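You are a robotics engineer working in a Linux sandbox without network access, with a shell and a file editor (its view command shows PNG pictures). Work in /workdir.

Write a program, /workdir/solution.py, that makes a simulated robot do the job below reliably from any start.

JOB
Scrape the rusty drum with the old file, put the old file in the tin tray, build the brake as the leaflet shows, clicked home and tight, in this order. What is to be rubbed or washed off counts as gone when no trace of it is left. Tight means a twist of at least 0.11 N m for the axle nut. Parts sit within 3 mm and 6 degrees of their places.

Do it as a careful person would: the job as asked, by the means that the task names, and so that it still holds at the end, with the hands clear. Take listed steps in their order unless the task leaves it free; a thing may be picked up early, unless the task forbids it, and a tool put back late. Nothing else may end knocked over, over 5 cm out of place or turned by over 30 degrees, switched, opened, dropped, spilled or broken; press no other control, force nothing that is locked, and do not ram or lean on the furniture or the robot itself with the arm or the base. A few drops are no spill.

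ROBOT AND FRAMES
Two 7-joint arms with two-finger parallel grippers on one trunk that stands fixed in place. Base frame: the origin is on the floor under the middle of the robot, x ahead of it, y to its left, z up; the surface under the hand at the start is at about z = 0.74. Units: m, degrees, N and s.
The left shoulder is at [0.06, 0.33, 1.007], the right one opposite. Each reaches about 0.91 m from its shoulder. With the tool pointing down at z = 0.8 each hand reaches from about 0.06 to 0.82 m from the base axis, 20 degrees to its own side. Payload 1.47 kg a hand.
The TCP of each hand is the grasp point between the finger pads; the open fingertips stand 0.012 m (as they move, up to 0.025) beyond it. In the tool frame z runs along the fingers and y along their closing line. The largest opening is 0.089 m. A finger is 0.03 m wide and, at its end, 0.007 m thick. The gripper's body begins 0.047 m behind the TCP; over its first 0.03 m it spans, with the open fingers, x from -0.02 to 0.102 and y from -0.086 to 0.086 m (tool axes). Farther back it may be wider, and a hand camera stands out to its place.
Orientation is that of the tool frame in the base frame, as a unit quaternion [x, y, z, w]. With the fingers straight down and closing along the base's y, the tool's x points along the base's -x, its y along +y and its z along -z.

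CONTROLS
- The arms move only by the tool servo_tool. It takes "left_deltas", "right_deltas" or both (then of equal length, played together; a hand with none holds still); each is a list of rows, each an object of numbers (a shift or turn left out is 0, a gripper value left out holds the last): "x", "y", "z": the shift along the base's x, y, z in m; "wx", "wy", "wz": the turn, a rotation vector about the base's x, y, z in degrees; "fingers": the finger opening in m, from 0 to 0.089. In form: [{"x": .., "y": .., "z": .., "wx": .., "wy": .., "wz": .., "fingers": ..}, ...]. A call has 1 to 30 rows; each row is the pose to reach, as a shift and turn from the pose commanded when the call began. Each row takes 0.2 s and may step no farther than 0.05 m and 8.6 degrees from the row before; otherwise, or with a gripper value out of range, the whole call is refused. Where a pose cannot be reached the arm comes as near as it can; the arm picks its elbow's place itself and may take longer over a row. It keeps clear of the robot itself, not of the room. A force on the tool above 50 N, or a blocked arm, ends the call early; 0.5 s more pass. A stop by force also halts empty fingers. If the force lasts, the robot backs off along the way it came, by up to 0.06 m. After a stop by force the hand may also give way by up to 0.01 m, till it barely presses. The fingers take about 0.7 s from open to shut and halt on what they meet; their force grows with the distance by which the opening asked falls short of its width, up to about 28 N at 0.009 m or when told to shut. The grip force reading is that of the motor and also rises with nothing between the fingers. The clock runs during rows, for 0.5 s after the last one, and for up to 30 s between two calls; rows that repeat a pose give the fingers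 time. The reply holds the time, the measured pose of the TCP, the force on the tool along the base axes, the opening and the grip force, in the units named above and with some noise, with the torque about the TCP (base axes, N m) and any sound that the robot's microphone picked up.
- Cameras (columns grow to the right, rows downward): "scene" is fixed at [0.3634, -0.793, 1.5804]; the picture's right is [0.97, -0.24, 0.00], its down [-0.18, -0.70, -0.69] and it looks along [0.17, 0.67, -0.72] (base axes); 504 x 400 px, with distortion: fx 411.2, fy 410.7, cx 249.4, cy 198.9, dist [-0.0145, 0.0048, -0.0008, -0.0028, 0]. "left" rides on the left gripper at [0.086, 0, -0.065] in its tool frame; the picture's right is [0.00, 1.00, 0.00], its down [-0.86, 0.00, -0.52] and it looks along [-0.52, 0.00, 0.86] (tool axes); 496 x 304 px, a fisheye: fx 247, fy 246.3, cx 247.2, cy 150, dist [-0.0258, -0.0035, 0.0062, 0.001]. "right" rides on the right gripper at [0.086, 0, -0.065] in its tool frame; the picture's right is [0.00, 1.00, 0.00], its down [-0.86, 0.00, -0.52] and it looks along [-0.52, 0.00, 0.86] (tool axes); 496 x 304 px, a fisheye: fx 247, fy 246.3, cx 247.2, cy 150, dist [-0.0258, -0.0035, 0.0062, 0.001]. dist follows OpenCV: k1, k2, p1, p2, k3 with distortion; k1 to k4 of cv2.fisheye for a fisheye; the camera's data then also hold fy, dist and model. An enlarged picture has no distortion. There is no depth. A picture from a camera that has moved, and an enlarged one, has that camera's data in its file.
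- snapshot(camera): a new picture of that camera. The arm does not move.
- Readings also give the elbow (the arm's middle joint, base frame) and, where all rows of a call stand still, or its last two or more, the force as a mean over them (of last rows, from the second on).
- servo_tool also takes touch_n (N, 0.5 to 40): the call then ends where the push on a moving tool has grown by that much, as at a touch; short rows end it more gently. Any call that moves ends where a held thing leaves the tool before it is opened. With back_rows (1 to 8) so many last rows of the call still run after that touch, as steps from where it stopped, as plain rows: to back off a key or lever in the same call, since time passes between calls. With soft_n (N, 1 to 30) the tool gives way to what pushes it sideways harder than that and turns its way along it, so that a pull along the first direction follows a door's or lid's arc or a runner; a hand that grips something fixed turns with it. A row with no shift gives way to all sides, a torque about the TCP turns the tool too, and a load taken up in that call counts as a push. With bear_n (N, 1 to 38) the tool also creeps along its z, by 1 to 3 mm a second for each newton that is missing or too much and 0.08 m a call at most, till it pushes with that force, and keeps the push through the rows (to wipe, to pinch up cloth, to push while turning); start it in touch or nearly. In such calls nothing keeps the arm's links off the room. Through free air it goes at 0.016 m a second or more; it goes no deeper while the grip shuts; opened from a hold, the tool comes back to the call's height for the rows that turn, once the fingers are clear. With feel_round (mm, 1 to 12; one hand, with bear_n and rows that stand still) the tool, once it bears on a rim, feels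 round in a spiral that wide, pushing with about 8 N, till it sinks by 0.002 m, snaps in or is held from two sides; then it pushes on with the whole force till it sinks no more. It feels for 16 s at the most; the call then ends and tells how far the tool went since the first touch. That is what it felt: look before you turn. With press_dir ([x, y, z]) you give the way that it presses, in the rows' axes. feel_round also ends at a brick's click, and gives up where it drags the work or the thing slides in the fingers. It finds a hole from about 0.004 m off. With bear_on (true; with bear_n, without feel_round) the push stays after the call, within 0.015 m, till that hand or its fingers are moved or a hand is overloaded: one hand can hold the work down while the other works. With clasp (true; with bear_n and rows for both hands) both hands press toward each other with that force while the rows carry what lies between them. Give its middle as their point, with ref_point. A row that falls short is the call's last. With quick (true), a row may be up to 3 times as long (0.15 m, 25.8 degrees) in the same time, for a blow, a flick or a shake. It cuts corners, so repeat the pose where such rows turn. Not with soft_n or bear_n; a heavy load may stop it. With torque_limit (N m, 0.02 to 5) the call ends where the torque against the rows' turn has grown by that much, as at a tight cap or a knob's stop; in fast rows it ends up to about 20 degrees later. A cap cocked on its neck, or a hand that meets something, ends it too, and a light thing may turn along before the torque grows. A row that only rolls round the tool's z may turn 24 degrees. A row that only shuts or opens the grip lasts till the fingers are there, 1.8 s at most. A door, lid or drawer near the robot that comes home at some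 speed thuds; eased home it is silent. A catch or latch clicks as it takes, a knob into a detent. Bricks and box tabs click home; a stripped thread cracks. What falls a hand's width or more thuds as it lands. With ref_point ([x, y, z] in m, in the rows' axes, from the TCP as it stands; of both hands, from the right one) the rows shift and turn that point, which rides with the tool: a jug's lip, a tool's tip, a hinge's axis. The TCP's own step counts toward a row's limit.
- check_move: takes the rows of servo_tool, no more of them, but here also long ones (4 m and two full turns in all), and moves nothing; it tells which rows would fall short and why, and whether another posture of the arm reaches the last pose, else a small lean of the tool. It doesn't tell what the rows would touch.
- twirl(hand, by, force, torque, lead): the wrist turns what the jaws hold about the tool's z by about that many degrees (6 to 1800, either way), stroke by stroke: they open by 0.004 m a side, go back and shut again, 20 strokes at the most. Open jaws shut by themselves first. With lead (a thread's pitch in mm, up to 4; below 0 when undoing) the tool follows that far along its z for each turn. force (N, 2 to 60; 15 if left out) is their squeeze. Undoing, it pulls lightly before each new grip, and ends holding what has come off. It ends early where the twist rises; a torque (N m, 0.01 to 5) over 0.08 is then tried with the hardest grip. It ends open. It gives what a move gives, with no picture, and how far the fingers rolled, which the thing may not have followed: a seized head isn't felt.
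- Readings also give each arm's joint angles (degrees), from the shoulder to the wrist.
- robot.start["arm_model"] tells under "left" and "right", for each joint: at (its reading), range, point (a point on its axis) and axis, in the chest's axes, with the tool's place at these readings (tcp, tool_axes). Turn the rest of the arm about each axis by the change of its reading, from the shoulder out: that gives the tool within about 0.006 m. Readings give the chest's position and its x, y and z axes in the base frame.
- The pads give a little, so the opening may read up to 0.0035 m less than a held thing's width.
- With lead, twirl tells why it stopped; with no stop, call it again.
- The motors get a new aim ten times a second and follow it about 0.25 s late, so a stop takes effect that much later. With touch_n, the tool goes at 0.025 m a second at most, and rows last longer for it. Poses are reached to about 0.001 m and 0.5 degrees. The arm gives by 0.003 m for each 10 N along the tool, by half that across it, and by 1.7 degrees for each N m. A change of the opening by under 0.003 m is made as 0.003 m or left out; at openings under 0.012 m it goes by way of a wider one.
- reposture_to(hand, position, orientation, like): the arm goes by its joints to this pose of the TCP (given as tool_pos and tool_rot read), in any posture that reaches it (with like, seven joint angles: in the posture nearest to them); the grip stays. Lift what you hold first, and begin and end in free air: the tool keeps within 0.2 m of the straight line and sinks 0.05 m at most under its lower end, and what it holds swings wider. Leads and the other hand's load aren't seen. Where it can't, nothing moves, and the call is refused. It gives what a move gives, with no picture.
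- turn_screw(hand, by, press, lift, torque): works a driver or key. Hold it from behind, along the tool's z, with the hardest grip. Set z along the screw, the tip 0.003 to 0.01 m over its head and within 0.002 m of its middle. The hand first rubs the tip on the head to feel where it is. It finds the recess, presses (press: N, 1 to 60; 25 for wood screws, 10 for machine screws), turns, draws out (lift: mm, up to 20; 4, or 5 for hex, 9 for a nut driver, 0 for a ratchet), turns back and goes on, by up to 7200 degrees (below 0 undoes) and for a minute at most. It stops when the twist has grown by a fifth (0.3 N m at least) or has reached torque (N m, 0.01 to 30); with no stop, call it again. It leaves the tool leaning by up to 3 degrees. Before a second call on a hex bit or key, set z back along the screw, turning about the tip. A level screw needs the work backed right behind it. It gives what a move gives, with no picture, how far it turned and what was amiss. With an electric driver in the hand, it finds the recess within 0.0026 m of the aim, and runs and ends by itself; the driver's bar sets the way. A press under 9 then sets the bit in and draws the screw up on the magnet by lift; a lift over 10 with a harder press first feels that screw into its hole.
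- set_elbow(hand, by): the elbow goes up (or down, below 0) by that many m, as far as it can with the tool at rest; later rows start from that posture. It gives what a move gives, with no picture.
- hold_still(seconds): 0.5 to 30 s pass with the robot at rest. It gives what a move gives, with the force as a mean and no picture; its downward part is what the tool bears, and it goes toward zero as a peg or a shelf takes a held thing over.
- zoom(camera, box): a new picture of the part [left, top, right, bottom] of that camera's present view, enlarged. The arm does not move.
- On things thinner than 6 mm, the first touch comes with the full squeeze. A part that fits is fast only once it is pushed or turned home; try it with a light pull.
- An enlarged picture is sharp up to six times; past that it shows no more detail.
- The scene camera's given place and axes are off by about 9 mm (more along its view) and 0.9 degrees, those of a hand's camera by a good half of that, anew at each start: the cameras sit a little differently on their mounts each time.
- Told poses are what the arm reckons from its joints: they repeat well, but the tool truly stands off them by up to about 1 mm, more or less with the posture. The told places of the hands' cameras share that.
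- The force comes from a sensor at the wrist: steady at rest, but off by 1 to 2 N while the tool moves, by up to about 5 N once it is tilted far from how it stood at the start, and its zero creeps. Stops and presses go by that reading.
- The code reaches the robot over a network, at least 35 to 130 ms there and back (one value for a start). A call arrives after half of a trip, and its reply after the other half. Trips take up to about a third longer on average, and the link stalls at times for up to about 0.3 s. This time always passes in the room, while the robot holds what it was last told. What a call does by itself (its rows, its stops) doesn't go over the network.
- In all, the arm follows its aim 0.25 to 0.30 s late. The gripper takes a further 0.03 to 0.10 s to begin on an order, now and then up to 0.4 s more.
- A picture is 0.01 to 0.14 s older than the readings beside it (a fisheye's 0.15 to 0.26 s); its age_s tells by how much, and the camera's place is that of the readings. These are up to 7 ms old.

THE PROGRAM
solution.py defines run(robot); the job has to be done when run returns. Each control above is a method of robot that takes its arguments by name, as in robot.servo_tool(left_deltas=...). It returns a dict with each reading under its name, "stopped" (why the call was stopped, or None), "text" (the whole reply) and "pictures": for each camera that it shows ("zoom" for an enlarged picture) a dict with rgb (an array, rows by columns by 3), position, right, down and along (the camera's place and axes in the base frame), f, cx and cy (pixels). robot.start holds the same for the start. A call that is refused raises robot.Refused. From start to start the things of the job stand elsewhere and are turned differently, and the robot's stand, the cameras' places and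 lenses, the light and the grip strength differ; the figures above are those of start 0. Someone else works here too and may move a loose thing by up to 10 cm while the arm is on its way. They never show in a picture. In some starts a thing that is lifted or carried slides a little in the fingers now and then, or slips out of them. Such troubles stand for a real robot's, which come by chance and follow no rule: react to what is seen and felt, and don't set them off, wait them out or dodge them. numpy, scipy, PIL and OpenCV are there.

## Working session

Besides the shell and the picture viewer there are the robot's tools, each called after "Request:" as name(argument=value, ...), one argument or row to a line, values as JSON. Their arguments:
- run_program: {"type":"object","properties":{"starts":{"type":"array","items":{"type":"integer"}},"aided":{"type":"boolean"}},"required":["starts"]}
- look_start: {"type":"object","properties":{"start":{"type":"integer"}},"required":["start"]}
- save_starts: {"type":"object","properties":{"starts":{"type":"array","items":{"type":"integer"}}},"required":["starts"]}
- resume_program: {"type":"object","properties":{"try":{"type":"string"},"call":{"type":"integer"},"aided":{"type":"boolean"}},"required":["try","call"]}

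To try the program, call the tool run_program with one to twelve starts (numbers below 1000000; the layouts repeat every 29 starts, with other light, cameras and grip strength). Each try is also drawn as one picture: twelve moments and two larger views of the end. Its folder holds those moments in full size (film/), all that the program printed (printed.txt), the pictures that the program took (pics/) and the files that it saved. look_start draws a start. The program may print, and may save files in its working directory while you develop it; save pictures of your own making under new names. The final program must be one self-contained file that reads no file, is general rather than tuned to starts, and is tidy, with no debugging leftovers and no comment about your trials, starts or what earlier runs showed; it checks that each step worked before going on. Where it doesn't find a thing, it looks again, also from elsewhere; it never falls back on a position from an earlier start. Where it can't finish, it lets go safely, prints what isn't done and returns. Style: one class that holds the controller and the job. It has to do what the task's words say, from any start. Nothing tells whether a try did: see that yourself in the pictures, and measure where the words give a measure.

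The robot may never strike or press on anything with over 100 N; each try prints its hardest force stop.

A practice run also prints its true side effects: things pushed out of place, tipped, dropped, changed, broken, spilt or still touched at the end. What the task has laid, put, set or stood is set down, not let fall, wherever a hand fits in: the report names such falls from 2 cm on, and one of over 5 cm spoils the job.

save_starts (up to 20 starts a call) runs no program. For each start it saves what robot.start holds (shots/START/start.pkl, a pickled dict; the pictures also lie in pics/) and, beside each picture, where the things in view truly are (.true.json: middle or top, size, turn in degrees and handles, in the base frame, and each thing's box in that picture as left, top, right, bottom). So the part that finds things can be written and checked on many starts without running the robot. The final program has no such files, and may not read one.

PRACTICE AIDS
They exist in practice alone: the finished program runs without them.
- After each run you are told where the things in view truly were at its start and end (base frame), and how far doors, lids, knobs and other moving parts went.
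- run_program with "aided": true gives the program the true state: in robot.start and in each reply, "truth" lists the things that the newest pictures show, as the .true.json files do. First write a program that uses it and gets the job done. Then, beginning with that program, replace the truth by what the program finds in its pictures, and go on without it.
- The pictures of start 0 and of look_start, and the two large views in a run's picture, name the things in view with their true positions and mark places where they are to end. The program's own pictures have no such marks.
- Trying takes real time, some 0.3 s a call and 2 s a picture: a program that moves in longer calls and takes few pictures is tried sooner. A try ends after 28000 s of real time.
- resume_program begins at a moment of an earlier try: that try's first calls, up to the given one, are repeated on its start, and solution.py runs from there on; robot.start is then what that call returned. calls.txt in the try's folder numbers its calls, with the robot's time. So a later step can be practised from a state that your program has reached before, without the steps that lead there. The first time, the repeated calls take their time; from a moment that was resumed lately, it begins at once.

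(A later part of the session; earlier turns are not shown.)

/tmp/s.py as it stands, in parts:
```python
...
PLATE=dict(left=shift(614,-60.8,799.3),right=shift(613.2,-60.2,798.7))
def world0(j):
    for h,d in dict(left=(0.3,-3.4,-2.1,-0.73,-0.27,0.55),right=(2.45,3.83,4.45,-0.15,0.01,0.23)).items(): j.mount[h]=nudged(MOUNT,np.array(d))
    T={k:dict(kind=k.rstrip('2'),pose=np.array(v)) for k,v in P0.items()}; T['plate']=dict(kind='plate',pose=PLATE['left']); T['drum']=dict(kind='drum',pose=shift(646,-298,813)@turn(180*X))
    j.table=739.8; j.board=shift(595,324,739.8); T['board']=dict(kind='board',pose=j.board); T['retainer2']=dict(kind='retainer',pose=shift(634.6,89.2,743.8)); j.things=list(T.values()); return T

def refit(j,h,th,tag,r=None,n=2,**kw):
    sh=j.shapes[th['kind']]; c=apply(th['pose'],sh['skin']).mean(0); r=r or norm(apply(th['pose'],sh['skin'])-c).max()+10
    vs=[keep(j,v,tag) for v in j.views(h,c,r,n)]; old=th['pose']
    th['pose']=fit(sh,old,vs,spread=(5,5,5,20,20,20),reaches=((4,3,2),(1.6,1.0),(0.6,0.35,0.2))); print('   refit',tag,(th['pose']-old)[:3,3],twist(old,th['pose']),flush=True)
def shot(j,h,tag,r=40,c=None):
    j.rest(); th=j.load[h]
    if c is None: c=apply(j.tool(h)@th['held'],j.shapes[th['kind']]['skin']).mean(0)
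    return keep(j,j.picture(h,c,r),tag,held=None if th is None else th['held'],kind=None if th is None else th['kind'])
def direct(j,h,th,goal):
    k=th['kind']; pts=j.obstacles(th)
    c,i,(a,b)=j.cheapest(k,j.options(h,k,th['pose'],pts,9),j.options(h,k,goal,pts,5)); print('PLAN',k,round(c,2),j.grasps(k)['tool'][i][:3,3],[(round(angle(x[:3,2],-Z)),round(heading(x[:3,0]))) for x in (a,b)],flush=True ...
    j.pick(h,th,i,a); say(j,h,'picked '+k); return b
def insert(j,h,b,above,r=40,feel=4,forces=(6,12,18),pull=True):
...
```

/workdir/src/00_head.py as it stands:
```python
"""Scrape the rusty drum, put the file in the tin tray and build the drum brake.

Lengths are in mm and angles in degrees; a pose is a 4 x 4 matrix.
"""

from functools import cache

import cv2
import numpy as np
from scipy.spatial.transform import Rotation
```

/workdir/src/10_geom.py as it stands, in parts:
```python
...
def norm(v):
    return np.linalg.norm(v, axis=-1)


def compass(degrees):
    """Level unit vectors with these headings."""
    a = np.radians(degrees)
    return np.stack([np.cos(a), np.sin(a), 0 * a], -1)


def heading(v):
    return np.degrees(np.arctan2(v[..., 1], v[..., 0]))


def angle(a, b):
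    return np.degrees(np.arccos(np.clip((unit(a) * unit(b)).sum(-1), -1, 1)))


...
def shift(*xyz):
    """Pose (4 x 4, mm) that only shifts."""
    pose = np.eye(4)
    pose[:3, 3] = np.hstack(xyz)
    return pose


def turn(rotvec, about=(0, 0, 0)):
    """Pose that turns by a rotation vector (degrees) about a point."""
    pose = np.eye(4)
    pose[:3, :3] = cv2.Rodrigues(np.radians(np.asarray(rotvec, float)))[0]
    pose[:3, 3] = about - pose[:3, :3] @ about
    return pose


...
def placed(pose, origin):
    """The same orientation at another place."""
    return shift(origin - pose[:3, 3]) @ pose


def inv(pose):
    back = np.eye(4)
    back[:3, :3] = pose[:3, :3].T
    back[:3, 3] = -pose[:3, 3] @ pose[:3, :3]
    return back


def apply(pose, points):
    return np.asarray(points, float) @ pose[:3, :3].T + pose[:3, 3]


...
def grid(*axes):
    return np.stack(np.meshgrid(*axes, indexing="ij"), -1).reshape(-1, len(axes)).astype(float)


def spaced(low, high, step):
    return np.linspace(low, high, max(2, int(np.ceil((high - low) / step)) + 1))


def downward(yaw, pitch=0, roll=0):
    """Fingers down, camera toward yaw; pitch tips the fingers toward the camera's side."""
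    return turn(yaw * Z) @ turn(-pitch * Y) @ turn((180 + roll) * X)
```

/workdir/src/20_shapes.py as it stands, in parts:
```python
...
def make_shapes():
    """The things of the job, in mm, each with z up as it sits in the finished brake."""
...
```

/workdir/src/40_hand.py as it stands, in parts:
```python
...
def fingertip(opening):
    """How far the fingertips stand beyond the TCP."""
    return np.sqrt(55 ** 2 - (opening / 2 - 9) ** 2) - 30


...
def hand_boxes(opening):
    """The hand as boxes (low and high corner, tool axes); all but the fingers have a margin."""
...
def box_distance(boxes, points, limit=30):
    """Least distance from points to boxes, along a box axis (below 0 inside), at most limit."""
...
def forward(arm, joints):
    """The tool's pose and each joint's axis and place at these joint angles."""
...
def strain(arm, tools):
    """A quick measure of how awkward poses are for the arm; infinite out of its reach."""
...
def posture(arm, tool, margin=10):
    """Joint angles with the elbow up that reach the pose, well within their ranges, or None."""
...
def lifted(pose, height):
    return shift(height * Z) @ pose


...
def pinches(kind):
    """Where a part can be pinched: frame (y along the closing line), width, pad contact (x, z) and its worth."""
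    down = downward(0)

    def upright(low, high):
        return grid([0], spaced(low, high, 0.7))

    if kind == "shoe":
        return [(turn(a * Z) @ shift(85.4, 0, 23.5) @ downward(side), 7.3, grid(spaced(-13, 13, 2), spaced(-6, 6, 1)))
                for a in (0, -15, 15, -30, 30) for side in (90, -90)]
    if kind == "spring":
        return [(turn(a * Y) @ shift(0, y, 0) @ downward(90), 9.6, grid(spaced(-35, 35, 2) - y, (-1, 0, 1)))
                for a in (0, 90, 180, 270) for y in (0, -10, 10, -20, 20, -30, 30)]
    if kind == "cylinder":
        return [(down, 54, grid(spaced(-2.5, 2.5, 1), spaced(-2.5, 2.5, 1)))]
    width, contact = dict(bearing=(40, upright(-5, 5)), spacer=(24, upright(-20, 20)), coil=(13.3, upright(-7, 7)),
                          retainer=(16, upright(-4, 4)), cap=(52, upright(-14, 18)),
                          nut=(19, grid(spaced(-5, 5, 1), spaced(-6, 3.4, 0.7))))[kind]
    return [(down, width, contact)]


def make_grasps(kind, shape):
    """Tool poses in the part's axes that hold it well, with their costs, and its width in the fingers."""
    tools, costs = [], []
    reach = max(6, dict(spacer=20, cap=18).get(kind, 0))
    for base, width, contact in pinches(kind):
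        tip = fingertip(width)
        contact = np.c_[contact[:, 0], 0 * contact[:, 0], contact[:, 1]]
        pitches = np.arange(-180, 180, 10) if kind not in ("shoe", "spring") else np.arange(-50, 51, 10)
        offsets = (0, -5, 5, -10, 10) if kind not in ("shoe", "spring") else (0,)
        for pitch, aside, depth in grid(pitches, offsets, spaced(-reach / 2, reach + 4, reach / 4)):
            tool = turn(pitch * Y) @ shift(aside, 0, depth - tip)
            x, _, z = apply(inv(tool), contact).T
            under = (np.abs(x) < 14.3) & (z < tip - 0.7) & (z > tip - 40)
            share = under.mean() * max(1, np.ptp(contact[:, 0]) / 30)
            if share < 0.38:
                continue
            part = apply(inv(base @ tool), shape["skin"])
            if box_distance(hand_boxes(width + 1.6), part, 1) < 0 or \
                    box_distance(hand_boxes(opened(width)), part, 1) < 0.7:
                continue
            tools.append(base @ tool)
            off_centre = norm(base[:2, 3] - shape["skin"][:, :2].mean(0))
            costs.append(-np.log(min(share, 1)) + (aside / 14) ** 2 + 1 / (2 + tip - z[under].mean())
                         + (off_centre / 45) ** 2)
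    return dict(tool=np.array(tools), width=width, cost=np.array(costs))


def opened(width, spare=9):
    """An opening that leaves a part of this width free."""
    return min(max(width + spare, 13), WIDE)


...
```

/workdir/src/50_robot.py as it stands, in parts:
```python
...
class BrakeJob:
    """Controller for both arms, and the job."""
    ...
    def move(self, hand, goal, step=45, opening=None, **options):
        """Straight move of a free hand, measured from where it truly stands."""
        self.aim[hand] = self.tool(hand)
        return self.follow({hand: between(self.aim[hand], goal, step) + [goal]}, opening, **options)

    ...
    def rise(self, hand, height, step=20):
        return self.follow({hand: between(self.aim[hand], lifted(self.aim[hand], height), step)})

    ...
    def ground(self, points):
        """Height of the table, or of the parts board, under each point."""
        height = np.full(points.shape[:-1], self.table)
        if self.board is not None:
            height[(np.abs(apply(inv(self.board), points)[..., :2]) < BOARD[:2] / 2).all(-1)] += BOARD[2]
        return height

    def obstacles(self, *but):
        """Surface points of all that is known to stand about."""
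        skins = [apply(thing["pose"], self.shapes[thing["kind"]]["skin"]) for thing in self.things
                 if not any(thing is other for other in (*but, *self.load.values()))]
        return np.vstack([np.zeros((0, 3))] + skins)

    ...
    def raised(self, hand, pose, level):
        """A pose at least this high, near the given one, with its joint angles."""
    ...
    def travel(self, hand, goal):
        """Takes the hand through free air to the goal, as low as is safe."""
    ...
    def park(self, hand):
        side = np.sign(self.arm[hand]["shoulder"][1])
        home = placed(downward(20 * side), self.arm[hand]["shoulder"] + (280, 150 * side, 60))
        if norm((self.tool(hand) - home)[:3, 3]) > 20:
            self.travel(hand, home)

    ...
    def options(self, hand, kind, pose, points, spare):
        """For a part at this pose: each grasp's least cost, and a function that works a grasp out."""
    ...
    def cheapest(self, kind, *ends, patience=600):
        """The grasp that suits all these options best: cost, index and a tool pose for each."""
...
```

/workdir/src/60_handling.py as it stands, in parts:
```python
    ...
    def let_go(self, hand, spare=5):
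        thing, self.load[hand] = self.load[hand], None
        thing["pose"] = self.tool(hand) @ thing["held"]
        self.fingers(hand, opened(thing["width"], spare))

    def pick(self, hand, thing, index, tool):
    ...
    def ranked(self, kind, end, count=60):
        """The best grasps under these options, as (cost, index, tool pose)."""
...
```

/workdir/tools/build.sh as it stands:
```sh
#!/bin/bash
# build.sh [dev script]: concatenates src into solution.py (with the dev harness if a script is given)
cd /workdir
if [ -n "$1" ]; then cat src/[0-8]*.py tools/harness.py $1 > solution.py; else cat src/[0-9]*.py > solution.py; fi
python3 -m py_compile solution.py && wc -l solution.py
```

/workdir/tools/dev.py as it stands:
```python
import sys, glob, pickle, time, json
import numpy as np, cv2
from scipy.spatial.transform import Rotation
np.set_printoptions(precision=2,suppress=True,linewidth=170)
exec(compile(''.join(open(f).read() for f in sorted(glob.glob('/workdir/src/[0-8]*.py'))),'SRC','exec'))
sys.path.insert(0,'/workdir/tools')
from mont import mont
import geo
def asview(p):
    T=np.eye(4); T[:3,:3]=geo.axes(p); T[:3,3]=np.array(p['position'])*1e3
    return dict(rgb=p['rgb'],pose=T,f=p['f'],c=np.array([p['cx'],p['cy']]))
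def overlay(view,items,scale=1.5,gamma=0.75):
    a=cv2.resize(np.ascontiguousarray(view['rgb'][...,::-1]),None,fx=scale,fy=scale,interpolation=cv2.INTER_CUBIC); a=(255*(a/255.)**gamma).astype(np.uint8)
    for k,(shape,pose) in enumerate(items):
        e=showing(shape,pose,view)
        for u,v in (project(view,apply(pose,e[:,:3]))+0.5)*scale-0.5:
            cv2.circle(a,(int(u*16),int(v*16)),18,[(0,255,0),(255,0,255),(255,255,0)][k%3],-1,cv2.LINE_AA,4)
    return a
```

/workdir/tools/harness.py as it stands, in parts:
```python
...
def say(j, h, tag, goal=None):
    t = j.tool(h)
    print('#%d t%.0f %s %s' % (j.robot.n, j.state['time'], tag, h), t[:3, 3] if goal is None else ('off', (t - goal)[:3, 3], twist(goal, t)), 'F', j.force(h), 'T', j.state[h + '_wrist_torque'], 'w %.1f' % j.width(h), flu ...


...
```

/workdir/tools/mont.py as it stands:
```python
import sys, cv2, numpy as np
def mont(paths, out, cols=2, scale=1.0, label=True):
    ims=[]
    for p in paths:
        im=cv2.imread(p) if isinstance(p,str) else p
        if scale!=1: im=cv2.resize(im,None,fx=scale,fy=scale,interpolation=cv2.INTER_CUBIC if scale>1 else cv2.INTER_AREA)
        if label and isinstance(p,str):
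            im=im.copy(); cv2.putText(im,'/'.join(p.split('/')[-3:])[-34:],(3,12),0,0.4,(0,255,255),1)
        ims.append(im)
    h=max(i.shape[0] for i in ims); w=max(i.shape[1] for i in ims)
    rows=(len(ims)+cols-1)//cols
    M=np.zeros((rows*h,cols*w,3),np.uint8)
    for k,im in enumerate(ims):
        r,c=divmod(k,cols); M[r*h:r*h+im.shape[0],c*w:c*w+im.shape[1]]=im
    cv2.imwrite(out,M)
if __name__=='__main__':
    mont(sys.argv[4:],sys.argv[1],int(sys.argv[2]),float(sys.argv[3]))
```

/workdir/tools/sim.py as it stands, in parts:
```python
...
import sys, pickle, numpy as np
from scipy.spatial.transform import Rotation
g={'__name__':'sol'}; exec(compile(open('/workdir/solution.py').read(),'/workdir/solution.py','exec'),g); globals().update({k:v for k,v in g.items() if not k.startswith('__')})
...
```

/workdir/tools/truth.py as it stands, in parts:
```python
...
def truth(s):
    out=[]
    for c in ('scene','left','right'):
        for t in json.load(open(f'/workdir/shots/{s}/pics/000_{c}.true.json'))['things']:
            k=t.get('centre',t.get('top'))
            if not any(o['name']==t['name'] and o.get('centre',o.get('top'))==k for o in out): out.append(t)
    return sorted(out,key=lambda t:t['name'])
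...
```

```bash
cd /workdir && cat >> src/60_handling.py <<'EOF'

    def spots(self, thing, count=2):
        """Free, flat places left of the plate that suit the left arm."""
        spots = self.plate[:3, 3] * [1, 1, 0] + grid(np.arange(-200, 151, 12), np.arange(130, 481, 12), [0])
        radius = self.shapes[thing["kind"]]["radius"]
        levels = self.ground(spots[:, None] + (radius + 8) * compass(np.arange(0, 360, 30)))
        points = self.obstacles(thing)[::3]
        points = points[points[:, 2] > self.ground(points) + 1.5]
        free = KDTree(points[:, :2]).query(spots[:, :2])[0] - radius
        reach = norm((spots - self.arm["left"]["shoulder"])[:, :2])
        cost = np.where((np.ptp(levels, axis=1) == 0) & (free > 10), ((reach - 510) / 70) ** 2 + 120 / free, np.inf)
        chosen = []
        while len(chosen) < count and np.isfinite(cost.min()):
            chosen.append(spots[cost.argmin()] + levels[cost.argmin(), 0] * Z)
            cost[norm(spots - chosen[-1] * [1, 1, 0]) < 70] = np.inf
        return chosen

    def standing(self, thing, pose, spot):
        """The pose, moved so that the part's lowest point is level with the spot and its middle over it."""
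        skin = apply(pose, self.shapes[thing["kind"]]["skin"])
        return shift(spot - np.r_[skin[:, :2].mean(0), skin[:, 2].min()]) @ pose

    def stages(self, thing):
        """Ways to set a part down for a new grip: cost, pose at which it is let go, pose in which it comes to rest."""
        tilt, kind = angle(thing["pose"][:3, 2], Z), thing["kind"]
        ways = [(0, 0, 0)]
        if tilt > 45 and kind != "spring":
            ways += [(0.6, 20, 0), (0.6, -20, 0), (7, 90, 90), (7.5, 105, 90)]
            ways += [(1.5, 40, 0), (1.5, -40, 0)] * (kind in ("bearing", "retainer", "nut"))
        if tilt > 45:
            ways += [(12, tilt, tilt)]
        for spot in self.spots(thing):
            inward = heading(self.arm["left"]["shoulder"] - spot)
            for cost, release, rest in ways:
                for yaw in (0, 60, -60) if kind != "shoe" else (0, 90, 180, 270):
                    poses = (turn((inward + yaw) * Z) @ turn(a * Y) for a in (release, rest))
                    yield cost + (yaw / 200) ** 2, *(self.standing(thing, pose, spot) for pose in poses)
EOF
python3 - <<'EOF'
s=open('/workdir/src/00_head.py').read()
s=s.replace("from scipy.spatial.transform","from scipy.spatial import KDTree\nfrom scipy.spatial.transform")
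open('/workdir/src/00_head.py','w').write(s)
s=open('/workdir/w0.py').read()
s=s.replace("    j.table=739.8;","    j.plate=PLATE['left']; j.table=739.8;")
s+='''
def restage(j,h,th):
    k=th['kind']; pts=j.obstacles(th); a=j.options(h,k,th['pose'],pts,9); best=(np.inf,); t0=time.time()
    for cost,rel,rest in sorted(j.stages(th),key=lambda s:s[0]):
        if cost+1>best[0]: break
        c,i,tools=j.cheapest(k,a,j.options(h,k,rel,pts,5))
        if cost+c<best[0]: best=(cost+c,i,tools,rel,rest)
    c,i,(a,b),rel,rest=best
    print('STAGE',k,round(c,2),'tilt',angle(rel[:3,2],Z),rel[:3,3],j.grasps(k)['tool'][i][:3,3],[(round(angle(x[:3,2],-Z)),round(heading(x[:3,0]))) for x in (a,b)],'cpu %.1f'%(time.time()-t0),flush=True)
    j.pick(h,th,i,a); say(j,h,'picked'); b=rel@inv(th['held']); j.travel(h,lifted(b,25)); shot(j,h,k+' held'); j.move(h,lifted(b,-3),touch_n=2); say(j,h,'down',b); j.let_go(h,9); j.rise(h,40)
    th['pose']=rest; refit(j,h,th,k+' staged')
'''
open('/workdir/w0.py','w').write(s)
EOF
cat > e10.py <<'EOF'
def main(j):
    T=world0(j); h='left'; P=PLATE[h]; j.park('right')
    th=T['cylinder']
    for k in range(3):
        restage(j,h,th)
        if angle(th['pose'][:3,2],Z)<30: break
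    insert(j,h,direct(j,h,th,P@shift(66,0,16)),12); refit(j,h,th,'cyl in',n=3)
    insert(j,h,direct(j,h,T['shoe'],P@turn(90*Z)),30,90); refit(j,h,T['shoe'],'shoe in',n=3)
    refit(j,h,T['shoe2'],'shoe2')
    insert(j,h,direct(j,h,T['shoe2'],P@turn(-90*Z)),30,90); refit(j,h,T['shoe2'],'shoe2 in',n=3)
    print({k:T[k]['pose'].round(4).tolist() for k in ('cylinder','shoe','shoe2')}); j.rest()
EOF
cat w0.py e10.py > /tmp/s.py && tools/build.sh /tmp/s.py && time python3 tools/sim.py
```

```text
1053 solution.py
STAGE cylinder 7.11 tilt 90.0 [639.6 297.3 762.8] [12.  0.  0.] [(2, -15), (0, -3)] cpu 0.2
#7 t10 picked left [382.2 226.1 792. ] F [0. 0. 0.] T [0.0, 0.0, 0.0] w 0.0Traceback (most recent call last):
  File "/workdir/solution.py", line 998, in run
    try: main(j)
         ~~~~^^^
  File "/workdir/solution.py", line 1047, in main
    restage(j,h,th)
    ~~~~~~~^^^^^^^^
  File "/workdir/solution.py", line 1041, in restage
    j.pick(h,th,i,a); say(j,h,'picked'); b=rel@inv(th['held']); j.travel(h,lifted(b,25)); shot(j,h,k+' held'); j.move(h,lifted(b,-3),touch_n=2); say(j,h,'down',b); j.let_go(h,9); j.rise(h,40)
                                                                ~~~~~~~~^^^^^^^^^^^^^^^^
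  File "/workdir/solution.py", line 726, in travel
    raise Trouble("there is no free way for the " + hand + " hand")
sol.Trouble: there is no free way for the left hand

real	0m2.465s
user	0m2.527s
sys	0m0.063s
```

```bash
cd /workdir && cat > m15.py <<'EOF'
exec(open('tools/dev.py').read()); exec(open('w0.py').read())
class R: start=pickle.load(open('shots/0/start.pkl','rb'))
j=BrakeJob(R); T=world0(j); h='left'; arm=j.arm[h]
for z in (792,830,870,910,950,1000,1060):
    t=placed(downward(-15,2),(382,226,z)); print(z,strain(arm,t),posture(arm,t,6), j.raised(h,placed(t,(382,226,791)),z)[1])
EOF
python3 m15.py; grep -n "def travel" -A32 src/50_robot.py | head -5
```

```text
792 0.16544379274827656 [ 17.8838  -5.0597   0.0433 157.3771  -0.2391  25.6932   3.1549] [ 17.8838  -5.0597   0.0433 157.3771  -0.2391  25.6932   3.1549]
830 0.08412358999131414 [ 17.8863 -12.2618   0.0566 155.9874  -0.1717  34.2848   3.0969] [ 17.8863 -12.2618   0.0566 155.9874  -0.1717  34.2848   3.0969]
870 0.007346096348322406 [ 17.8969 -18.4245   0.0543 153.4234  -0.136   43.0116   3.0623] [ 17.8969 -18.4245   0.0543 153.4234  -0.136   43.0116   3.0623]
910 0.00250009617673222 [ 17.9058 -23.0797   0.05   149.8486  -0.1169  51.2415   3.0402] [ 17.9058 -23.0797   0.05   149.8486  -0.1169  51.2415   3.0402]
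950 0.00250009617673222 [ 17.9126 -26.3104   0.0457 145.3891  -0.1057  58.9313   3.0241] [ 17.9126 -26.3104   0.0457 145.3891  -0.1057  58.9313   3.0241]
1000 0.00250009617673222 [ 17.9192 -28.5759   0.0414 138.7273  -0.0983  67.8587   3.0091] [ 17.9192 -28.5759   0.0414 138.7273  -0.0983  67.8587   3.0091]
1060 0.00250009617673222 [ 17.9258 -29.0992   0.0371 129.2987  -0.0947  77.8107   2.9952] [ 17.9258 -29.0992   0.0371 129.2987  -0.0947  77.8107   2.9952]
131:    def travel(self, hand, goal):
132-        """Takes the hand through free air to the goal, as low as is safe."""
133-        arm, start, boxes, points = self.arm[hand], self.tool(hand), self.bulk(hand), self.obstacles()
134-        clear = min(14, self.room(start, boxes, points) - 0.5, self.room(goal, boxes, points) - 0.5)
135-
```

```bash
cd /workdir && cat > m15.py <<'EOF'
exec(open('tools/dev.py').read()); exec(open('w0.py').read())
class R: start=pickle.load(open('shots/0/start.pkl','rb'))
j=BrakeJob(R); T=world0(j); h='left'; arm=j.arm[h]
th=T['cylinder']
for cost,rel,rest in j.stages(th):
    if cost>=7 and cost<7.01: print(rel); break
pts=j.obstacles(th)
c,i,(a,b)=j.cheapest('cylinder',j.options(h,'cylinder',th['pose'],pts,9),j.options(h,'cylinder',rel,pts,5))
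print(a,b)
q0,q1=posture(arm,lifted(a,80)),posture(arm,lifted(b,80)); print(q0,q1)
for q in np.linspace(q0,q1,8): print(forward(arm,q)[0][:3,3])
EOF
python3 m15.py
```

```text
[[ -0.      -0.0566  -0.9984 639.5905]
 [  0.      -0.9984   0.0566 297.3365]
 [ -1.       0.       0.     762.8   ]
 [  0.       0.       0.       1.    ]]
[[  0.9651  -0.2598  -0.0323 382.214 ]
 [ -0.2597  -0.9657   0.0061 226.1299]
 [ -0.0328   0.0025  -0.9995 761.9963]
 [  0.       0.       0.       1.    ]] [[  0.9984  -0.0566   0.     639.5905]
 [ -0.0566  -0.9984   0.     297.3365]
 [ -0.      -0.      -1.     774.7711]
 [  0.       0.       0.       1.    ]]
[ 17.8391 -11.6985  -0.0827 151.8368   0.3097  41.739    2.4799] [ 3.2279 27.7437 -0.0001 98.5314  0.0004 53.7326  0.0012]
[382.214  226.1299 841.9963]
[422.0116 227.7896 851.4396]
[461.5308 232.3347 858.2623]
[500.3282 239.7857 862.4863]
[537.961  250.1137 864.1607]
[573.9933 263.2405 863.3613]
[608.0036 279.0393 860.1895]
[639.5905 297.3365 854.7711]
```

```bash
cd /workdir && sed -i "s/b=rel@inv(th\['held'\]); j.travel/b=b@inv(j.grasps(k)['tool'][i])@inv(th['held']); j.travel/" w0.py && cat w0.py e10.py > /tmp/s.py && tools/build.sh /tmp/s.py && time python3 tools/sim.py
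```

```text
1053 solution.py
STAGE cylinder 7.11 tilt 90.0 [639.6 297.3 762.8] [12.  0.  0.] [(2, -15), (0, -3)] cpu 0.2
#7 t10 picked left [382.2 226.1 792. ] F [0. 0. 0.] T [0.0, 0.0, 0.0] w 0.0
#13 t16 down left ('off', array([ 0.,  0., -3.]), array([ 0., -0., -0.])) F [0. 0. 0.] T [0.0, 0.0, 0.0] w 0.0
   refit cylinder staged [0. 0. 0.] [0. 0. 0.]
STAGE cylinder 2.52 tilt 19.999999999999993 [641.5 296.5 770.3] [15.7  0.   6.7] [(40, -3), (30, 57)] cpu 1.2
#29 t34 picked left [633.  297.7 808.5] F [0. 0. 0.] T [0.0, 0.0, 0.0] w 0.0
#35 t41 down left ('off', array([ 0.,  0., -3.]), array([-0.,  0., -0.])) F [0. 0. 0.] T [0.0, 0.0, 0.0] w 0.0
   refit cylinder staged [0. 0. 0.] [0. 0. 0.]
PLAN cylinder 0.61 [-2.8  0.  16.1] [(10, 57), (10, 0)]
#52 t59 picked cylinder left [640.4 294.8 813.9] F [0. 0. 0.] T [0.0, 0.0, 0.0] w 0.0
#59 t67 touch left ('off', array([ 0.,  0., -3.]), array([-0.,  0., -0.])) F [0. 0. 0.] T [0.0, 0.0, 0.0] w 0.0
#60 t69 press 6 left ('off', array([ 0.,  0., -3.]), array([-0.,  0., -0.])) F [0. 0. 0.] T [0.0, 0.0, 0.0] w 0.0
#61 t71 press 12 left ('off', array([ 0.,  0., -3.]), array([-0.,  0., -0.])) F [0. 0. 0.] T [0.0, 0.0, 0.0] w 0.0
#62 t73 press 18 left ('off', array([ 0.,  0., -3.]), array([-0.,  0., -0.])) F [0. 0. 0.] T [0.0, 0.0, 0.0] w 0.0
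#63 t74 pull left ('off', array([0., 0., 6.]), array([-0.,  0., -0.])) F [0. 0. 0.] T [0.0, 0.0, 0.0] w 0.0
#64 t77 back left ('off', array([0., 0., 6.]), array([-0.,  0., -0.])) F [0. 0. 0.] T [0.0, 0.0, 0.0] w 0.0
   refit cyl in [0. 0. 0.] [0. 0. 0.]
PLAN shoe 1.2 [ 74.  -42.7  42.6] [(0, -29), (0, -30)]
#87 t102 picked shoe left [562.3 137.8 812.3] F [0. 0. 0.] T [0.0, 0.0, 0.0] w 0.0
#93 t108 touch left ('off', array([ 0.,  0., -3.]), array([0., 0., 0.])) F [0. 0. 0.] T [0.0, 0.0, 0.0] w 0.0
#94 t110 press 6 left ('off', array([ 0.,  0., -3.]), array([0., 0., 0.])) F [0. 0. 0.] T [0.0, 0.0, 0.0] w 0.0
#95 t112 press 12 left ('off', array([ 0.,  0., -3.]), array([0., 0., 0.])) F [0. 0. 0.] T [0.0, 0.0, 0.0] w 0.0
#96 t115 press 18 left ('off', array([ 0.,  0., -3.]), array([0., 0., 0.])) F [0. 0. 0.] T [0.0, 0.0, 0.0] w 0.0
#97 t115 pull left ('off', array([0., 0., 6.]), array([0., 0., 0.])) F [0. 0. 0.] T [0.0, 0.0, 0.0] w 0.0
#98 t118 back left ('off', array([0., 0., 6.]), array([0., 0., 0.])) F [0. 0. 0.] T [0.0, 0.0, 0.0] w 0.0
   refit shoe in [0. 0. 0.] [0. 0. 0.]
   refit shoe2 [0. 0. 0.] [0. 0. 0.]Traceback (most recent call last):
  File "/workdir/solution.py", line 998, in run
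    try: main(j)
         ~~~~^^^
  File "/workdir/solution.py", line 1052, in main
    insert(j,h,direct(j,h,T['shoe2'],P@turn(-90*Z)),30,90); refit(j,h,T['shoe2'],'shoe2 in',n=3)
               ~~~~~~^^^^^^^^^^^^^^^^^^^^^^^^^^^^^^
  File "/workdir/solution.py", line 1020, in direct
    c,i,(a,b)=j.cheapest(k,j.options(h,k,th['pose'],pts,9),j.options(h,k,goal,pts,5)); print('PLAN',k,round(c,2),j.grasps(k)['tool'][i][:3,3],[(round(angle(x[:3,2],-Z)),round(heading(x[:3,0]))) for x in (a,b)],flush=True)
        ^^^^^
TypeError: cannot unpack non-iterable NoneType object

real	0m6.673s
user	0m6.741s
sys	0m0.049s
```

```bash
cd /workdir && cat > m16.py <<'EOF'
exec(open('tools/dev.py').read()); from truth import truth
import itertools
for s in range(20):
    st=pickle.load(open(f'shots/{s}/start.pkl','rb'))
    class R: start=st
    j=BrakeJob(R)
    for t in truth(s):
        if t['name']=='new brake shoe':
            P=shift(1000*t['centre'][0],1000*t['centre'][1],740)@turn(t['yaw']*Z)@shift(-58.3,0,0)
            out=[]
            for A,roll in ((30,0),(45,0),(45,10),(45,20)):
                best={}
                for h,arm in j.arm.items():
                    tools=np.array([P@turn(a*Z)@shift(85.4,0,23.5)@downward(side,p,r)@shift(0,0,-22) for a in np.linspace(-A,A,7) for side in (90,-90) for p in range(-50,51,10) for r in (-roll,0,roll)])
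                    best[h[0]]=round(float(np.maximum(strain(arm,tools),strain(arm,lifted(tools,25))).min()),1)
                out.append(best)
            if out[0]['l']>1: print(s,t['centre'][:2],t['yaw'],out)
EOF
python3 m16.py
```

```text
0 [0.864, 0.411] -9.0 [{'l': 2.3, 'r': inf}, {'l': 0.9, 'r': inf}, {'l': 0.6, 'r': inf}, {'l': 0.5, 'r': inf}]
9 [0.835, 0.215] -3.0 [{'l': 2.9, 'r': inf}, {'l': 0.8, 'r': inf}, {'l': 0.4, 'r': inf}, {'l': 0.5, 'r': inf}]
```

```bash
cd /workdir && sed -i 's/for a in (0, -15, 15, -30, 30) for side/for a in range(-45, 46, 15) for side/' src/40_hand.py && cat > m15.py <<'EOF'
exec(open('tools/dev.py').read()); exec(open('w0.py').read())
class R: start=pickle.load(open('shots/0/start.pkl','rb'))
j=BrakeJob(R); T=world0(j); h='left'; arm=j.arm[h]
g=j.grasps('shoe'); import collections
print(collections.Counter(round(angle(t[:3,2],-Z)) for t in g['tool']))
th=T['shoe2']; pts=j.obstacles(th)
a=j.options(h,'shoe',th['pose'],pts,9); b=j.options(h,'shoe',j.plate@turn(-90*Z),pts,5)
for c,i,t in j.ranked('shoe',a,20): print(round(c,2),t[:3,3],round(angle(t[:3,2],-Z)),round(heading(g['tool'][i][:3,3])),b[0][i],b[1](i)[0])
EOF
python3 m15.py
```

```text
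Counter({10: 84, 0: 70, 20: 56})
```

```bash
cd /workdir && python3 - <<'EOF'
s=open('src/40_hand.py').read()
s=s.replace("spaced(-reach / 2, reach + 4, reach / 4)","spaced(-7, reach + 4, reach / 4)").replace("hand_boxes(width + 1.6), part, 1) < 0 or","hand_boxes(width + 2.6), part, 1) < 0 or")
open('src/40_hand.py','w').write(s)
EOF
python3 m15.py
```

```text
Counter({10: 84, 0: 70, 20: 48})
```

```bash
cd /workdir && cat > m15.py <<'EOF'
exec(open('tools/dev.py').read())
shape=make_shapes()['shoe']; base,width,contact=pinches('shoe')[6]; tip=fingertip(width); contact=np.c_[contact[:,0],0*contact[:,0],contact[:,1]]
for pitch in (20,30,40):
  for depth in (-7,-5,-3,-1,1,3):
    tool=turn(pitch*Y)@shift(0,0,depth-tip); x,_,z=apply(inv(tool),contact).T
    under=(np.abs(x)<14.3)&(z<tip-0.7)&(z>tip-40); part=apply(inv(base@tool),shape['skin'])
    print(pitch,depth,under.mean().round(2),round(box_distance(hand_boxes(width+2.6),part,1),2),round(box_distance(hand_boxes(opened(width)),part,1),2))
EOF
python3 m15.py
```

```text
20 -7 0.04 0.86 1.0
20 -5 0.12 0.86 1.0
20 -3 0.22 0.86 1.0
20 -1 0.36 0.86 1.0
20 1 0.53 0.86 1.0
20 3 0.68 0.3 0.16
30 -7 0.08 0.2 1.0
30 -5 0.15 0.2 1.0
30 -3 0.25 0.2 1.0
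30 -1 0.38 0.2 0.53
30 1 0.52 0.07 -0.07
30 3 0.66 -1.93 -2.06
40 -7 0.11 -0.58 1.0
40 -5 0.19 -0.58 1.0
40 -3 0.3 -0.58 0.25
40 -1 0.4 -0.58 -0.34
40 1 0.52 -2.04 -2.05
40 3 0.63 -2.25 -2.39
```

```bash
cd /workdir && python3 - <<'EOF'
s=open('src/40_hand.py').read()
s=s.replace("spaced(-7, reach + 4, reach / 4)","spaced(-reach / 2, reach + 4, reach / 4)").replace("if share < 0.38:","if share < 0.33:")
s=s.replace('''            if box_distance(hand_boxes(width + 2.6), part, 1) < 0 or \\
                    box_distance(hand_boxes(opened(width)), part, 1) < 0.7:''','''            if min(box_distance(hand_boxes(width + spare), part, 1) for spare in (slack, 9)) < 0.1:''')
s=s.replace('''    reach = max(6, dict(spacer=20, cap=18).get(kind, 0))
''','''    reach, slack = dict(spacer=20, cap=18).get(kind, 6), dict(shoe=5).get(kind, 1.6)
''')
open('src/40_hand.py','w').write(s)
EOF
cat > m15.py <<'EOF'
exec(open('tools/dev.py').read()); exec(open('w0.py').read())
class R: start=pickle.load(open('shots/0/start.pkl','rb'))
j=BrakeJob(R); T=world0(j); h='left'; arm=j.arm[h]
g=j.grasps('shoe'); import collections
print(collections.Counter(round(angle(t[:3,2],-Z)) for t in g['tool']))
th=T['shoe2']; pts=j.obstacles(th)
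a=j.options(h,'shoe',th['pose'],pts,9); b=j.options(h,'shoe',j.plate@turn(-90*Z),pts,5)
for c,i,t in j.ranked('shoe',a,20): print(round(c,2),t[:3,3],round(angle(t[:3,2],-Z)),round(heading(g['tool'][i][:3,3])),b[0][i],b[1](i)[0])
EOF
python3 m15.py
```

```text
Counter({10: 112, 0: 84, 20: 60, 30: 40, 40: 4})
3.93 [847.2749 343.7554 786.0719] 30 -54 0.5625001307548856 1.1636495509314018
4.37 [847.2749 343.7554 786.0719] 30 -54 1.7314937103453092 inf
```

```bash
cd /workdir && cat w0.py e10.py > /tmp/s.py && tools/build.sh /tmp/s.py && time python3 tools/sim.py | tail -12
```

```text
1052 solution.py
   refit shoe in [0. 0. 0.] [0. 0. 0.]
   refit shoe2 [0. 0. 0.] [0. 0. 0.]
PLAN shoe 5.09 [ 51.1 -69.7  46.3] [(30, 36), (30, -45)]
#122 t146 picked shoe left [847.3 343.8 816.1] F [0. 0. 0.] T [0.0, 0.0, 0.0] w 0.0
#129 t153 touch left ('off', array([ 0.,  0., -3.]), array([ 0.,  0., -0.])) F [0. 0. 0.] T [0.0, 0.0, 0.0] w 0.0
#130 t155 press 6 left ('off', array([ 0.,  0., -3.]), array([ 0.,  0., -0.])) F [0. 0. 0.] T [0.0, 0.0, 0.0] w 0.0
#131 t158 press 12 left ('off', array([ 0.,  0., -3.]), array([ 0.,  0., -0.])) F [0. 0. 0.] T [0.0, 0.0, 0.0] w 0.0
#132 t160 press 18 left ('off', array([ 0.,  0., -3.]), array([ 0.,  0., -0.])) F [0. 0. 0.] T [0.0, 0.0, 0.0] w 0.0
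#133 t161 pull left ('off', array([0., 0., 6.]), array([ 0.,  0., -0.])) F [0. 0. 0.] T [0.0, 0.0, 0.0] w 0.0
#134 t163 back left ('off', array([0., 0., 6.]), array([ 0.,  0., -0.])) F [0. 0. 0.] T [0.0, 0.0, 0.0] w 0.0
   refit shoe2 in [0. 0. 0.] [0. 0. 0.]
{'cylinder': [[1.0, 0.0, 0.0, 680.0], [-0.0, 1.0, -0.0, -60.8], [0.0, -0.0, 1.0, 815.3], [0.0, 0.0, 0.0, 1.0]], 'shoe': [[0.0, -1.0, 0.0, 614.0], [1.0, 0.0, 0.0, -60.8], [0.0, 0.0, 1.0, 799.3], [0.0, 0.0, 0.0, 1.0]], 'shoe2': [[-0.0, 1.0, -0.0, 614.0], [-1.0, 0.0, -0.0, -60.8], [0.0, -0.0, 1.0, 799.3], [0.0, 0.0, 0.0, 1.0]]}
real	0m9.404s
user	0m9.567s
sys	0m0.040s
```

Request:
run_program(
  starts=[0],
  aided=true,
)

```text
start 0: the program ran to its end; ended at 218 s after 161 calls; force stops 0; side effects: none; picture: runs/021_start0/film.png
truly, at the start (base frame, m): old file middle [0.381, 0.027, 0.752], turned 93.0 degrees; rusty drum middle [0.646, -0.298, 0.776], turned -160.0 degrees; tray top [0.452, -0.317, 0.744], turned -91.0 degrees; new brake shoe middle [0.519, 0.121, 0.755], turned 91.0 degrees; hold-down spring middle [0.382, 0.384, 0.747], turned 152.0 degrees; wheel bearing middle [0.719, 0.141, 0.746], turned -75.0 degrees; new brake shoe middle [0.864, 0.411, 0.755], turned -9.0 degrees; wheel bearing middle [0.748, 0.273, 0.758], turned 2.0 degrees; bearing spacer middle [0.554, 0.305, 0.772], turned 59.0 degrees; wheel cylinder middle [0.383, 0.226, 0.751], turned -105.0 degrees; return spring middle [0.625, 0.371, 0.757], turned 177.0 degrees; spring retainer middle [0.818, 0.184, 0.744], turned 71.0 degrees; return spring middle [0.607, 0.473, 0.751], turned 124.0 degrees; axle nut middle [0.701, 0.071, 0.746], turned 26.0 degrees; grease cap middle [0.541, 0.197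, 0.764], turned 92.0 degrees; tin tray middle [0.452, -0.317, 0.75], turned -91.0 degrees
truly, at the end (base frame, m): old file middle [0.381, 0.027, 0.752], turned 93.0 degrees; rusty drum middle [0.646, -0.298, 0.776], turned -160.0 degrees; tray top [0.452, -0.317, 0.744], turned -91.0 degrees; new brake shoe middle [0.614, -0.003, 0.815], turned 90.0 degrees; hold-down spring middle [0.382, 0.384, 0.747], turned 152.0 degrees; wheel bearing middle [0.719, 0.141, 0.746], turned -75.0 degrees; new brake shoe middle [0.611, -0.113, 0.833], turned -90.0 degrees; wheel bearing middle [0.748, 0.273, 0.758], turned 2.0 degrees; bearing spacer middle [0.554, 0.305, 0.772], turned 59.0 degrees; wheel cylinder middle [0.683, -0.06, 0.816], turned -91.0 degrees; return spring middle [0.625, 0.371, 0.757], turned 177.0 degrees; spring retainer middle [0.818, 0.184, 0.744], turned 71.0 degrees; return spring middle [0.607, 0.473, 0.751], turned 124.0 degrees; axle nut middle [0.701, 0.071, 0.746], turned 26.0 degrees; grease cap middle [0.541, 0.197, 0.764], turned 92.0 degrees; tin tray middle [0.452, -0.317, 0.75], turned -91.0 degrees
eft ('off', array([ 0.4, -0.4,  0.7]), array([ 0.2, -0.1, -0.1])) F [-2.3  1.4  4.6] T [-0.05, 0.02, -0.07] w 7.3
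#104 t141 press 12 left ('off', array([ 0.4, -0.4,  0.7]), array([ 0.2, -0.1, -0.1])) F [-5.6  3.2  9.3] T [-0.13, -0.11, -0.08] w 7.3
#105 t144 press 18 left ('off', array([ 0.4, -0.4,  0.6]), array([ 0.2, -0.2, -0.1])) F [-9.2  5.  16.1] T [0.01, 0.12, -0.08] w 7.3
#106 t145 pull left ('off', array([ 0.5, -0.5,  0.7]), array([ 0.1, -0. , -0.1])) F [-4.2  2.4  5.7] T [-0.14, -0.06, -0.16] w 7.3
#107 t148 back left ('off', array([ 0.5, -0.7,  0.7]), array([ 0.1, -0. , -0.2])) F [-3.   1.6  4.9] T [-0.19, -0.18, -0.11] w 7.3
   refit shoe in [ 0.3 -0.3  1. ] [ 0.  -0.2 -0.4]
   refit shoe2 [ 0.7 -0.9 -0.1] [-0.9 -0.9  0.4]
PLAN shoe 5.03 [ 51.1 -69.7  46.3] [(30, 37), (30, -45)]
#133 t177 picked shoe left [847.7 344.  818. ] F [ 0.2  0.1 -1.3] T [-0.14, 0.07, -0.02] w 5.9
#142 t189 touch left ('off', array([ 0.1, -0.1, 27.6]), array([-0. , -0.3,  0.1])) F [ 0.2 -0.1 -1.7] T [0.0, 0.15, -0.01] w 5.9
   #143 t193 servo_tool: the left tool went since the first touch: [-0.0022, 0.0003, -0.014] | stopped in row 2 (left hand): it sank and bears again, or is held from two sides; the commanded pose is now the measured one
#143 t193 felt left ('off', array([-1.4, -0.8, 11.8]), array([-2.6, -8.9,  0.1])) F [-0.1  0.3  0.2] T [-0.01, 0.03, 0.02] w 5.9
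#144 t195 press 6 left ('off', array([-1.5, -0.9, 11.6]), array([-2.6, -9.2,  0.1])) F [-2.   1.4  3.8] T [0.04, -0.03, 0.02] w 5.9
#145 t197 press 12 left ('off', array([-1.8, -1.3, 10.6]), array([-2.6, -9.4,  0.2])) F [-4.9  3.9 10.3] T [0.18, -0.09, 0.08] w 5.9
#146 t199 press 18 left ('off', array([-3.3, -1.8,  2.5]), array([-2.6, -9.6,  0.1])) F [-10.3   6.4  15.7] T [0.28, -0.05, 0.09] w 7.3
#147 t200 pull left ('off', array([-3.2, -1.5,  2.8]), array([-2.7, -9.4,  0.1])) F [-5.8  2.2  5.2] T [0.0, -0.17, 0.08] w 7.3
#148 t204 back left ('off', array([-3.3, -1.6,  2.7]), array([-2.7, -9.4,  0.1])) F [-6.5  2.8  6.6] T [0.05, -0.17, 0.09] w 7.3
   refit shoe2 in [1.1 0.1 0.6] [ 0.2 -0.2 -0.2]
{'cylinder': [[0.9872, 0.0187, 0.1584, 683.007], [-0.0193, 0.9998, 0.0024, -60.7818], [-0.1583, -0.0055, 0.9874, 818.9908], [0.0, 0.0, 0.0, 1.0]], 'shoe': [[0.0072, -1.0, -0.0031, 614.3223], [1.0, 0.0072, -0.0004, -61.099], [0.0004, -0.0031, 1.0, 800.3405], [0.0, 0.0, 0.0, 1.0]], 'shoe2': [[-0.0041, 1.0, -0.0032, 615.0619], [-1.0, -0.0041, -0.0033, -60.6644], [-0.0033, 0.0032, 1.0, 799.9018], [0.0, 0.0, 0.0, 1.0]]}
```

```bash
cd /workdir && cat runs/021_start0/printed.txt | cut -c1-260
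```

```text
STAGE cylinder 7.11 tilt 90.0 [639.6 297.3 762.8] [12.  0.  0.] [(2, -15), (0, -3)] cpu 0.2
#9 t18 picked left [382.4 226.3 792.6] F [ 0.   0.  -1.5] T [-0.01, 0.01, 0.01] w 53.7
#15 t25 down left ('off', array([ 0.4,  0.5, -0.6]), array([ 0.1, -0. ,  0. ])) F [ 0.4  0.5 -0.3] T [-0.08, 0.02, 0.01] w 53.7
   refit cylinder staged [0.9 0.1 0.7] [-0.1  0.9 -0. ]
STAGE cylinder 2.45 tilt 19.999999999999993 [641.5 296.5 770.3] [14.6  0.   5.7] [(39, -3), (30, 57)] cpu 1.6
#33 t48 picked left [634.7 297.6 808. ] F [ 0.1  0.  -1.3] T [0.0, -0.01, -0.01] w 54.0
#39 t56 down left ('off', array([ 0.2, -0.2,  0.1]), array([-0. ,  0. , -0.1])) F [-0.4 -0.4 -0.1] T [0.02, 0.01, 0.05] w 54.0
   refit cylinder staged [ 2.   0.6 -0.2] [-11.6   5.3  -0.2]
PLAN cylinder 0.55 [-2.8  0.  16.1] [(3, 57), (10, 0)]
#55 t74 picked cylinder left [643.6 298.7 813.7] F [-0.4  0.3 -1.5] T [-0.05, -0.03, 0.01] w 54.0
#64 t83 touch left ('off', array([ 0.5, -0.7,  2.4]), array([0.1, 0.2, 0.1])) F [-0.1  0.2  0. ] T [-0.02, 0.04, 0.0] w 54.0
#65 t86 press 6 left ('off', array([ 0.5, -0.8,  2.4]), array([-0. ,  0. ,  0.1])) F [-3.3  2.3  5.2] T [-0.02, 0.07, -0.02] w 54.0
#66 t88 press 12 left ('off', array([ 0.9, -0.2,  1.5]), array([-0.1, -0.2,  0.1])) F [-6.5  5.1 10.4] T [-0.02, 0.09, -0.02] w 54.0
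#67 t90 press 18 left ('off', array([ 2.2, -0.2, -0.6]), array([-0. , -0.6,  0.3])) F [-7.2  6.5 15.2] T [0.09, 0.03, 0.03] w 54.0
#68 t91 pull left ('off', array([ 2.1, -0.2, -0.7]), array([-0. , -0.3,  0.2])) F [0.1 1.6 4.9] T [0.06, -0.09, 0.02] w 54.0
#69 t94 back left ('off', array([ 2. , -0.2, -0.7]), array([-0. , -0.3,  0.2])) F [-0.6  2.3  5.4] T [-0.06, -0.07, 0.0] w 54.0
   refit cyl in [3.  0.  3.7] [-0.2  9.1 -1.1]
PLAN shoe 1.03 [ 74.  -42.7  41.1] [(0, -29), (0, -30)]
#94 t128 picked shoe left [562.4 138.  811.4] F [-0.3  0.  -1.9] T [0.0, -0.1, 0.01] w 7.3
#102 t137 touch left ('off', array([ 0.3, -0.3,  0.7]), array([ 0.2, -0.1, -0. ])) F [ 0.3  0.  -0.7] T [-0.04, -0.04, 0.03] w 7.3
#103 t139 press 6 left ('off', array([ 0.4, -0.4,  0.7]), array([ 0.2, -0.1, -0.1])) F [-2.3  1.4  4.6] T [-0.05, 0.02, -0.07] w 7.3
#104 t141 press 12 left ('off', array([ 0.4, -0.4,  0.7]), array([ 0.2, -0.1, -0.1])) F [-5.6  3.2  9.3] T [-0.13, -0.11, -0.08] w 7.3
#105 t144 press 18 left ('off', array([ 0.4, -0.4,  0.6]), array([ 0.2, -0.2, -0.1])) F [-9.2  5.  16.1] T [0.01, 0.12, -0.08] w 7.3
#106 t145 pull left ('off', array([ 0.5, -0.5,  0.7]), array([ 0.1, -0. , -0.1])) F [-4.2  2.4  5.7] T [-0.14, -0.06, -0.16] w 7.3
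#107 t148 back left ('off', array([ 0.5, -0.7,  0.7]), array([ 0.1, -0. , -0.2])) F [-3.   1.6  4.9] T [-0.19, -0.18, -0.11] w 7.3
   refit shoe in [ 0.3 -0.3  1. ] [ 0.  -0.2 -0.4]
   refit shoe2 [ 0.7 -0.9 -0.1] [-0.9 -0.9  0.4]
PLAN shoe 5.03 [ 51.1 -69.7  46.3] [(30, 37), (30, -45)]
#133 t177 picked shoe left [847.7 344.  818. ] F [ 0.2  0.1 -1.3] T [-0.14, 0.07, -0.02] w 5.9
#142 t189 touch left ('off', array([ 0.1, -0.1, 27.6]), array([-0. , -0.3,  0.1])) F [ 0.2 -0.1 -1.7] T [0.0, 0.15, -0.01] w 5.9
   #143 t193 servo_tool: the left tool went since the first touch: [-0.0022, 0.0003, -0.014] | stopped in row 2 (left hand): it sank and bears again, or is held from two sides; the commanded pose is now the measured one
#143 t193 felt left ('off', array([-1.4, -0.8, 11.8]), array([-2.6, -8.9,  0.1])) F [-0.1  0.3  0.2] T [-0.01, 0.03, 0.02] w 5.9
#144 t195 press 6 left ('off', array([-1.5, -0.9, 11.6]), array([-2.6, -9.2,  0.1])) F [-2.   1.4  3.8] T [0.04, -0.03, 0.02] w 5.9
#145 t197 press 12 left ('off', array([-1.8, -1.3, 10.6]), array([-2.6, -9.4,  0.2])) F [-4.9  3.9 10.3] T [0.18, -0.09, 0.08] w 5.9
#146 t199 press 18 left ('off', array([-3.3, -1.8,  2.5]), array([-2.6, -9.6,  0.1])) F [-10.3   6.4  15.7] T [0.28, -0.05, 0.09] w 7.3
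#147 t200 pull left ('off', array([-3.2, -1.5,  2.8]), array([-2.7, -9.4,  0.1])) F [-5.8  2.2  5.2] T [0.0, -0.17, 0.08] w 7.3
#148 t204 back left ('off', array([-3.3, -1.6,  2.7]), array([-2.7, -9.4,  0.1])) F [-6.5  2.8  6.6] T [0.05, -0.17, 0.09] w 7.3
   refit shoe2 in [1.1 0.1 0.6] [ 0.2 -0.2 -0.2]
{'cylinder': [[0.9872, 0.0187, 0.1584, 683.007], [-0.0193, 0.9998, 0.0024, -60.7818], [-0.1583, -0.0055, 0.9874, 818.9908], [0.0, 0.0, 0.0, 1.0]], 'shoe': [[0.0072, -1.0, -0.0031, 614.3223], [1.0, 0.0072, -0.0004, -61.099], [0.0004, -0.0031, 1.0, 800.3405], [0
```

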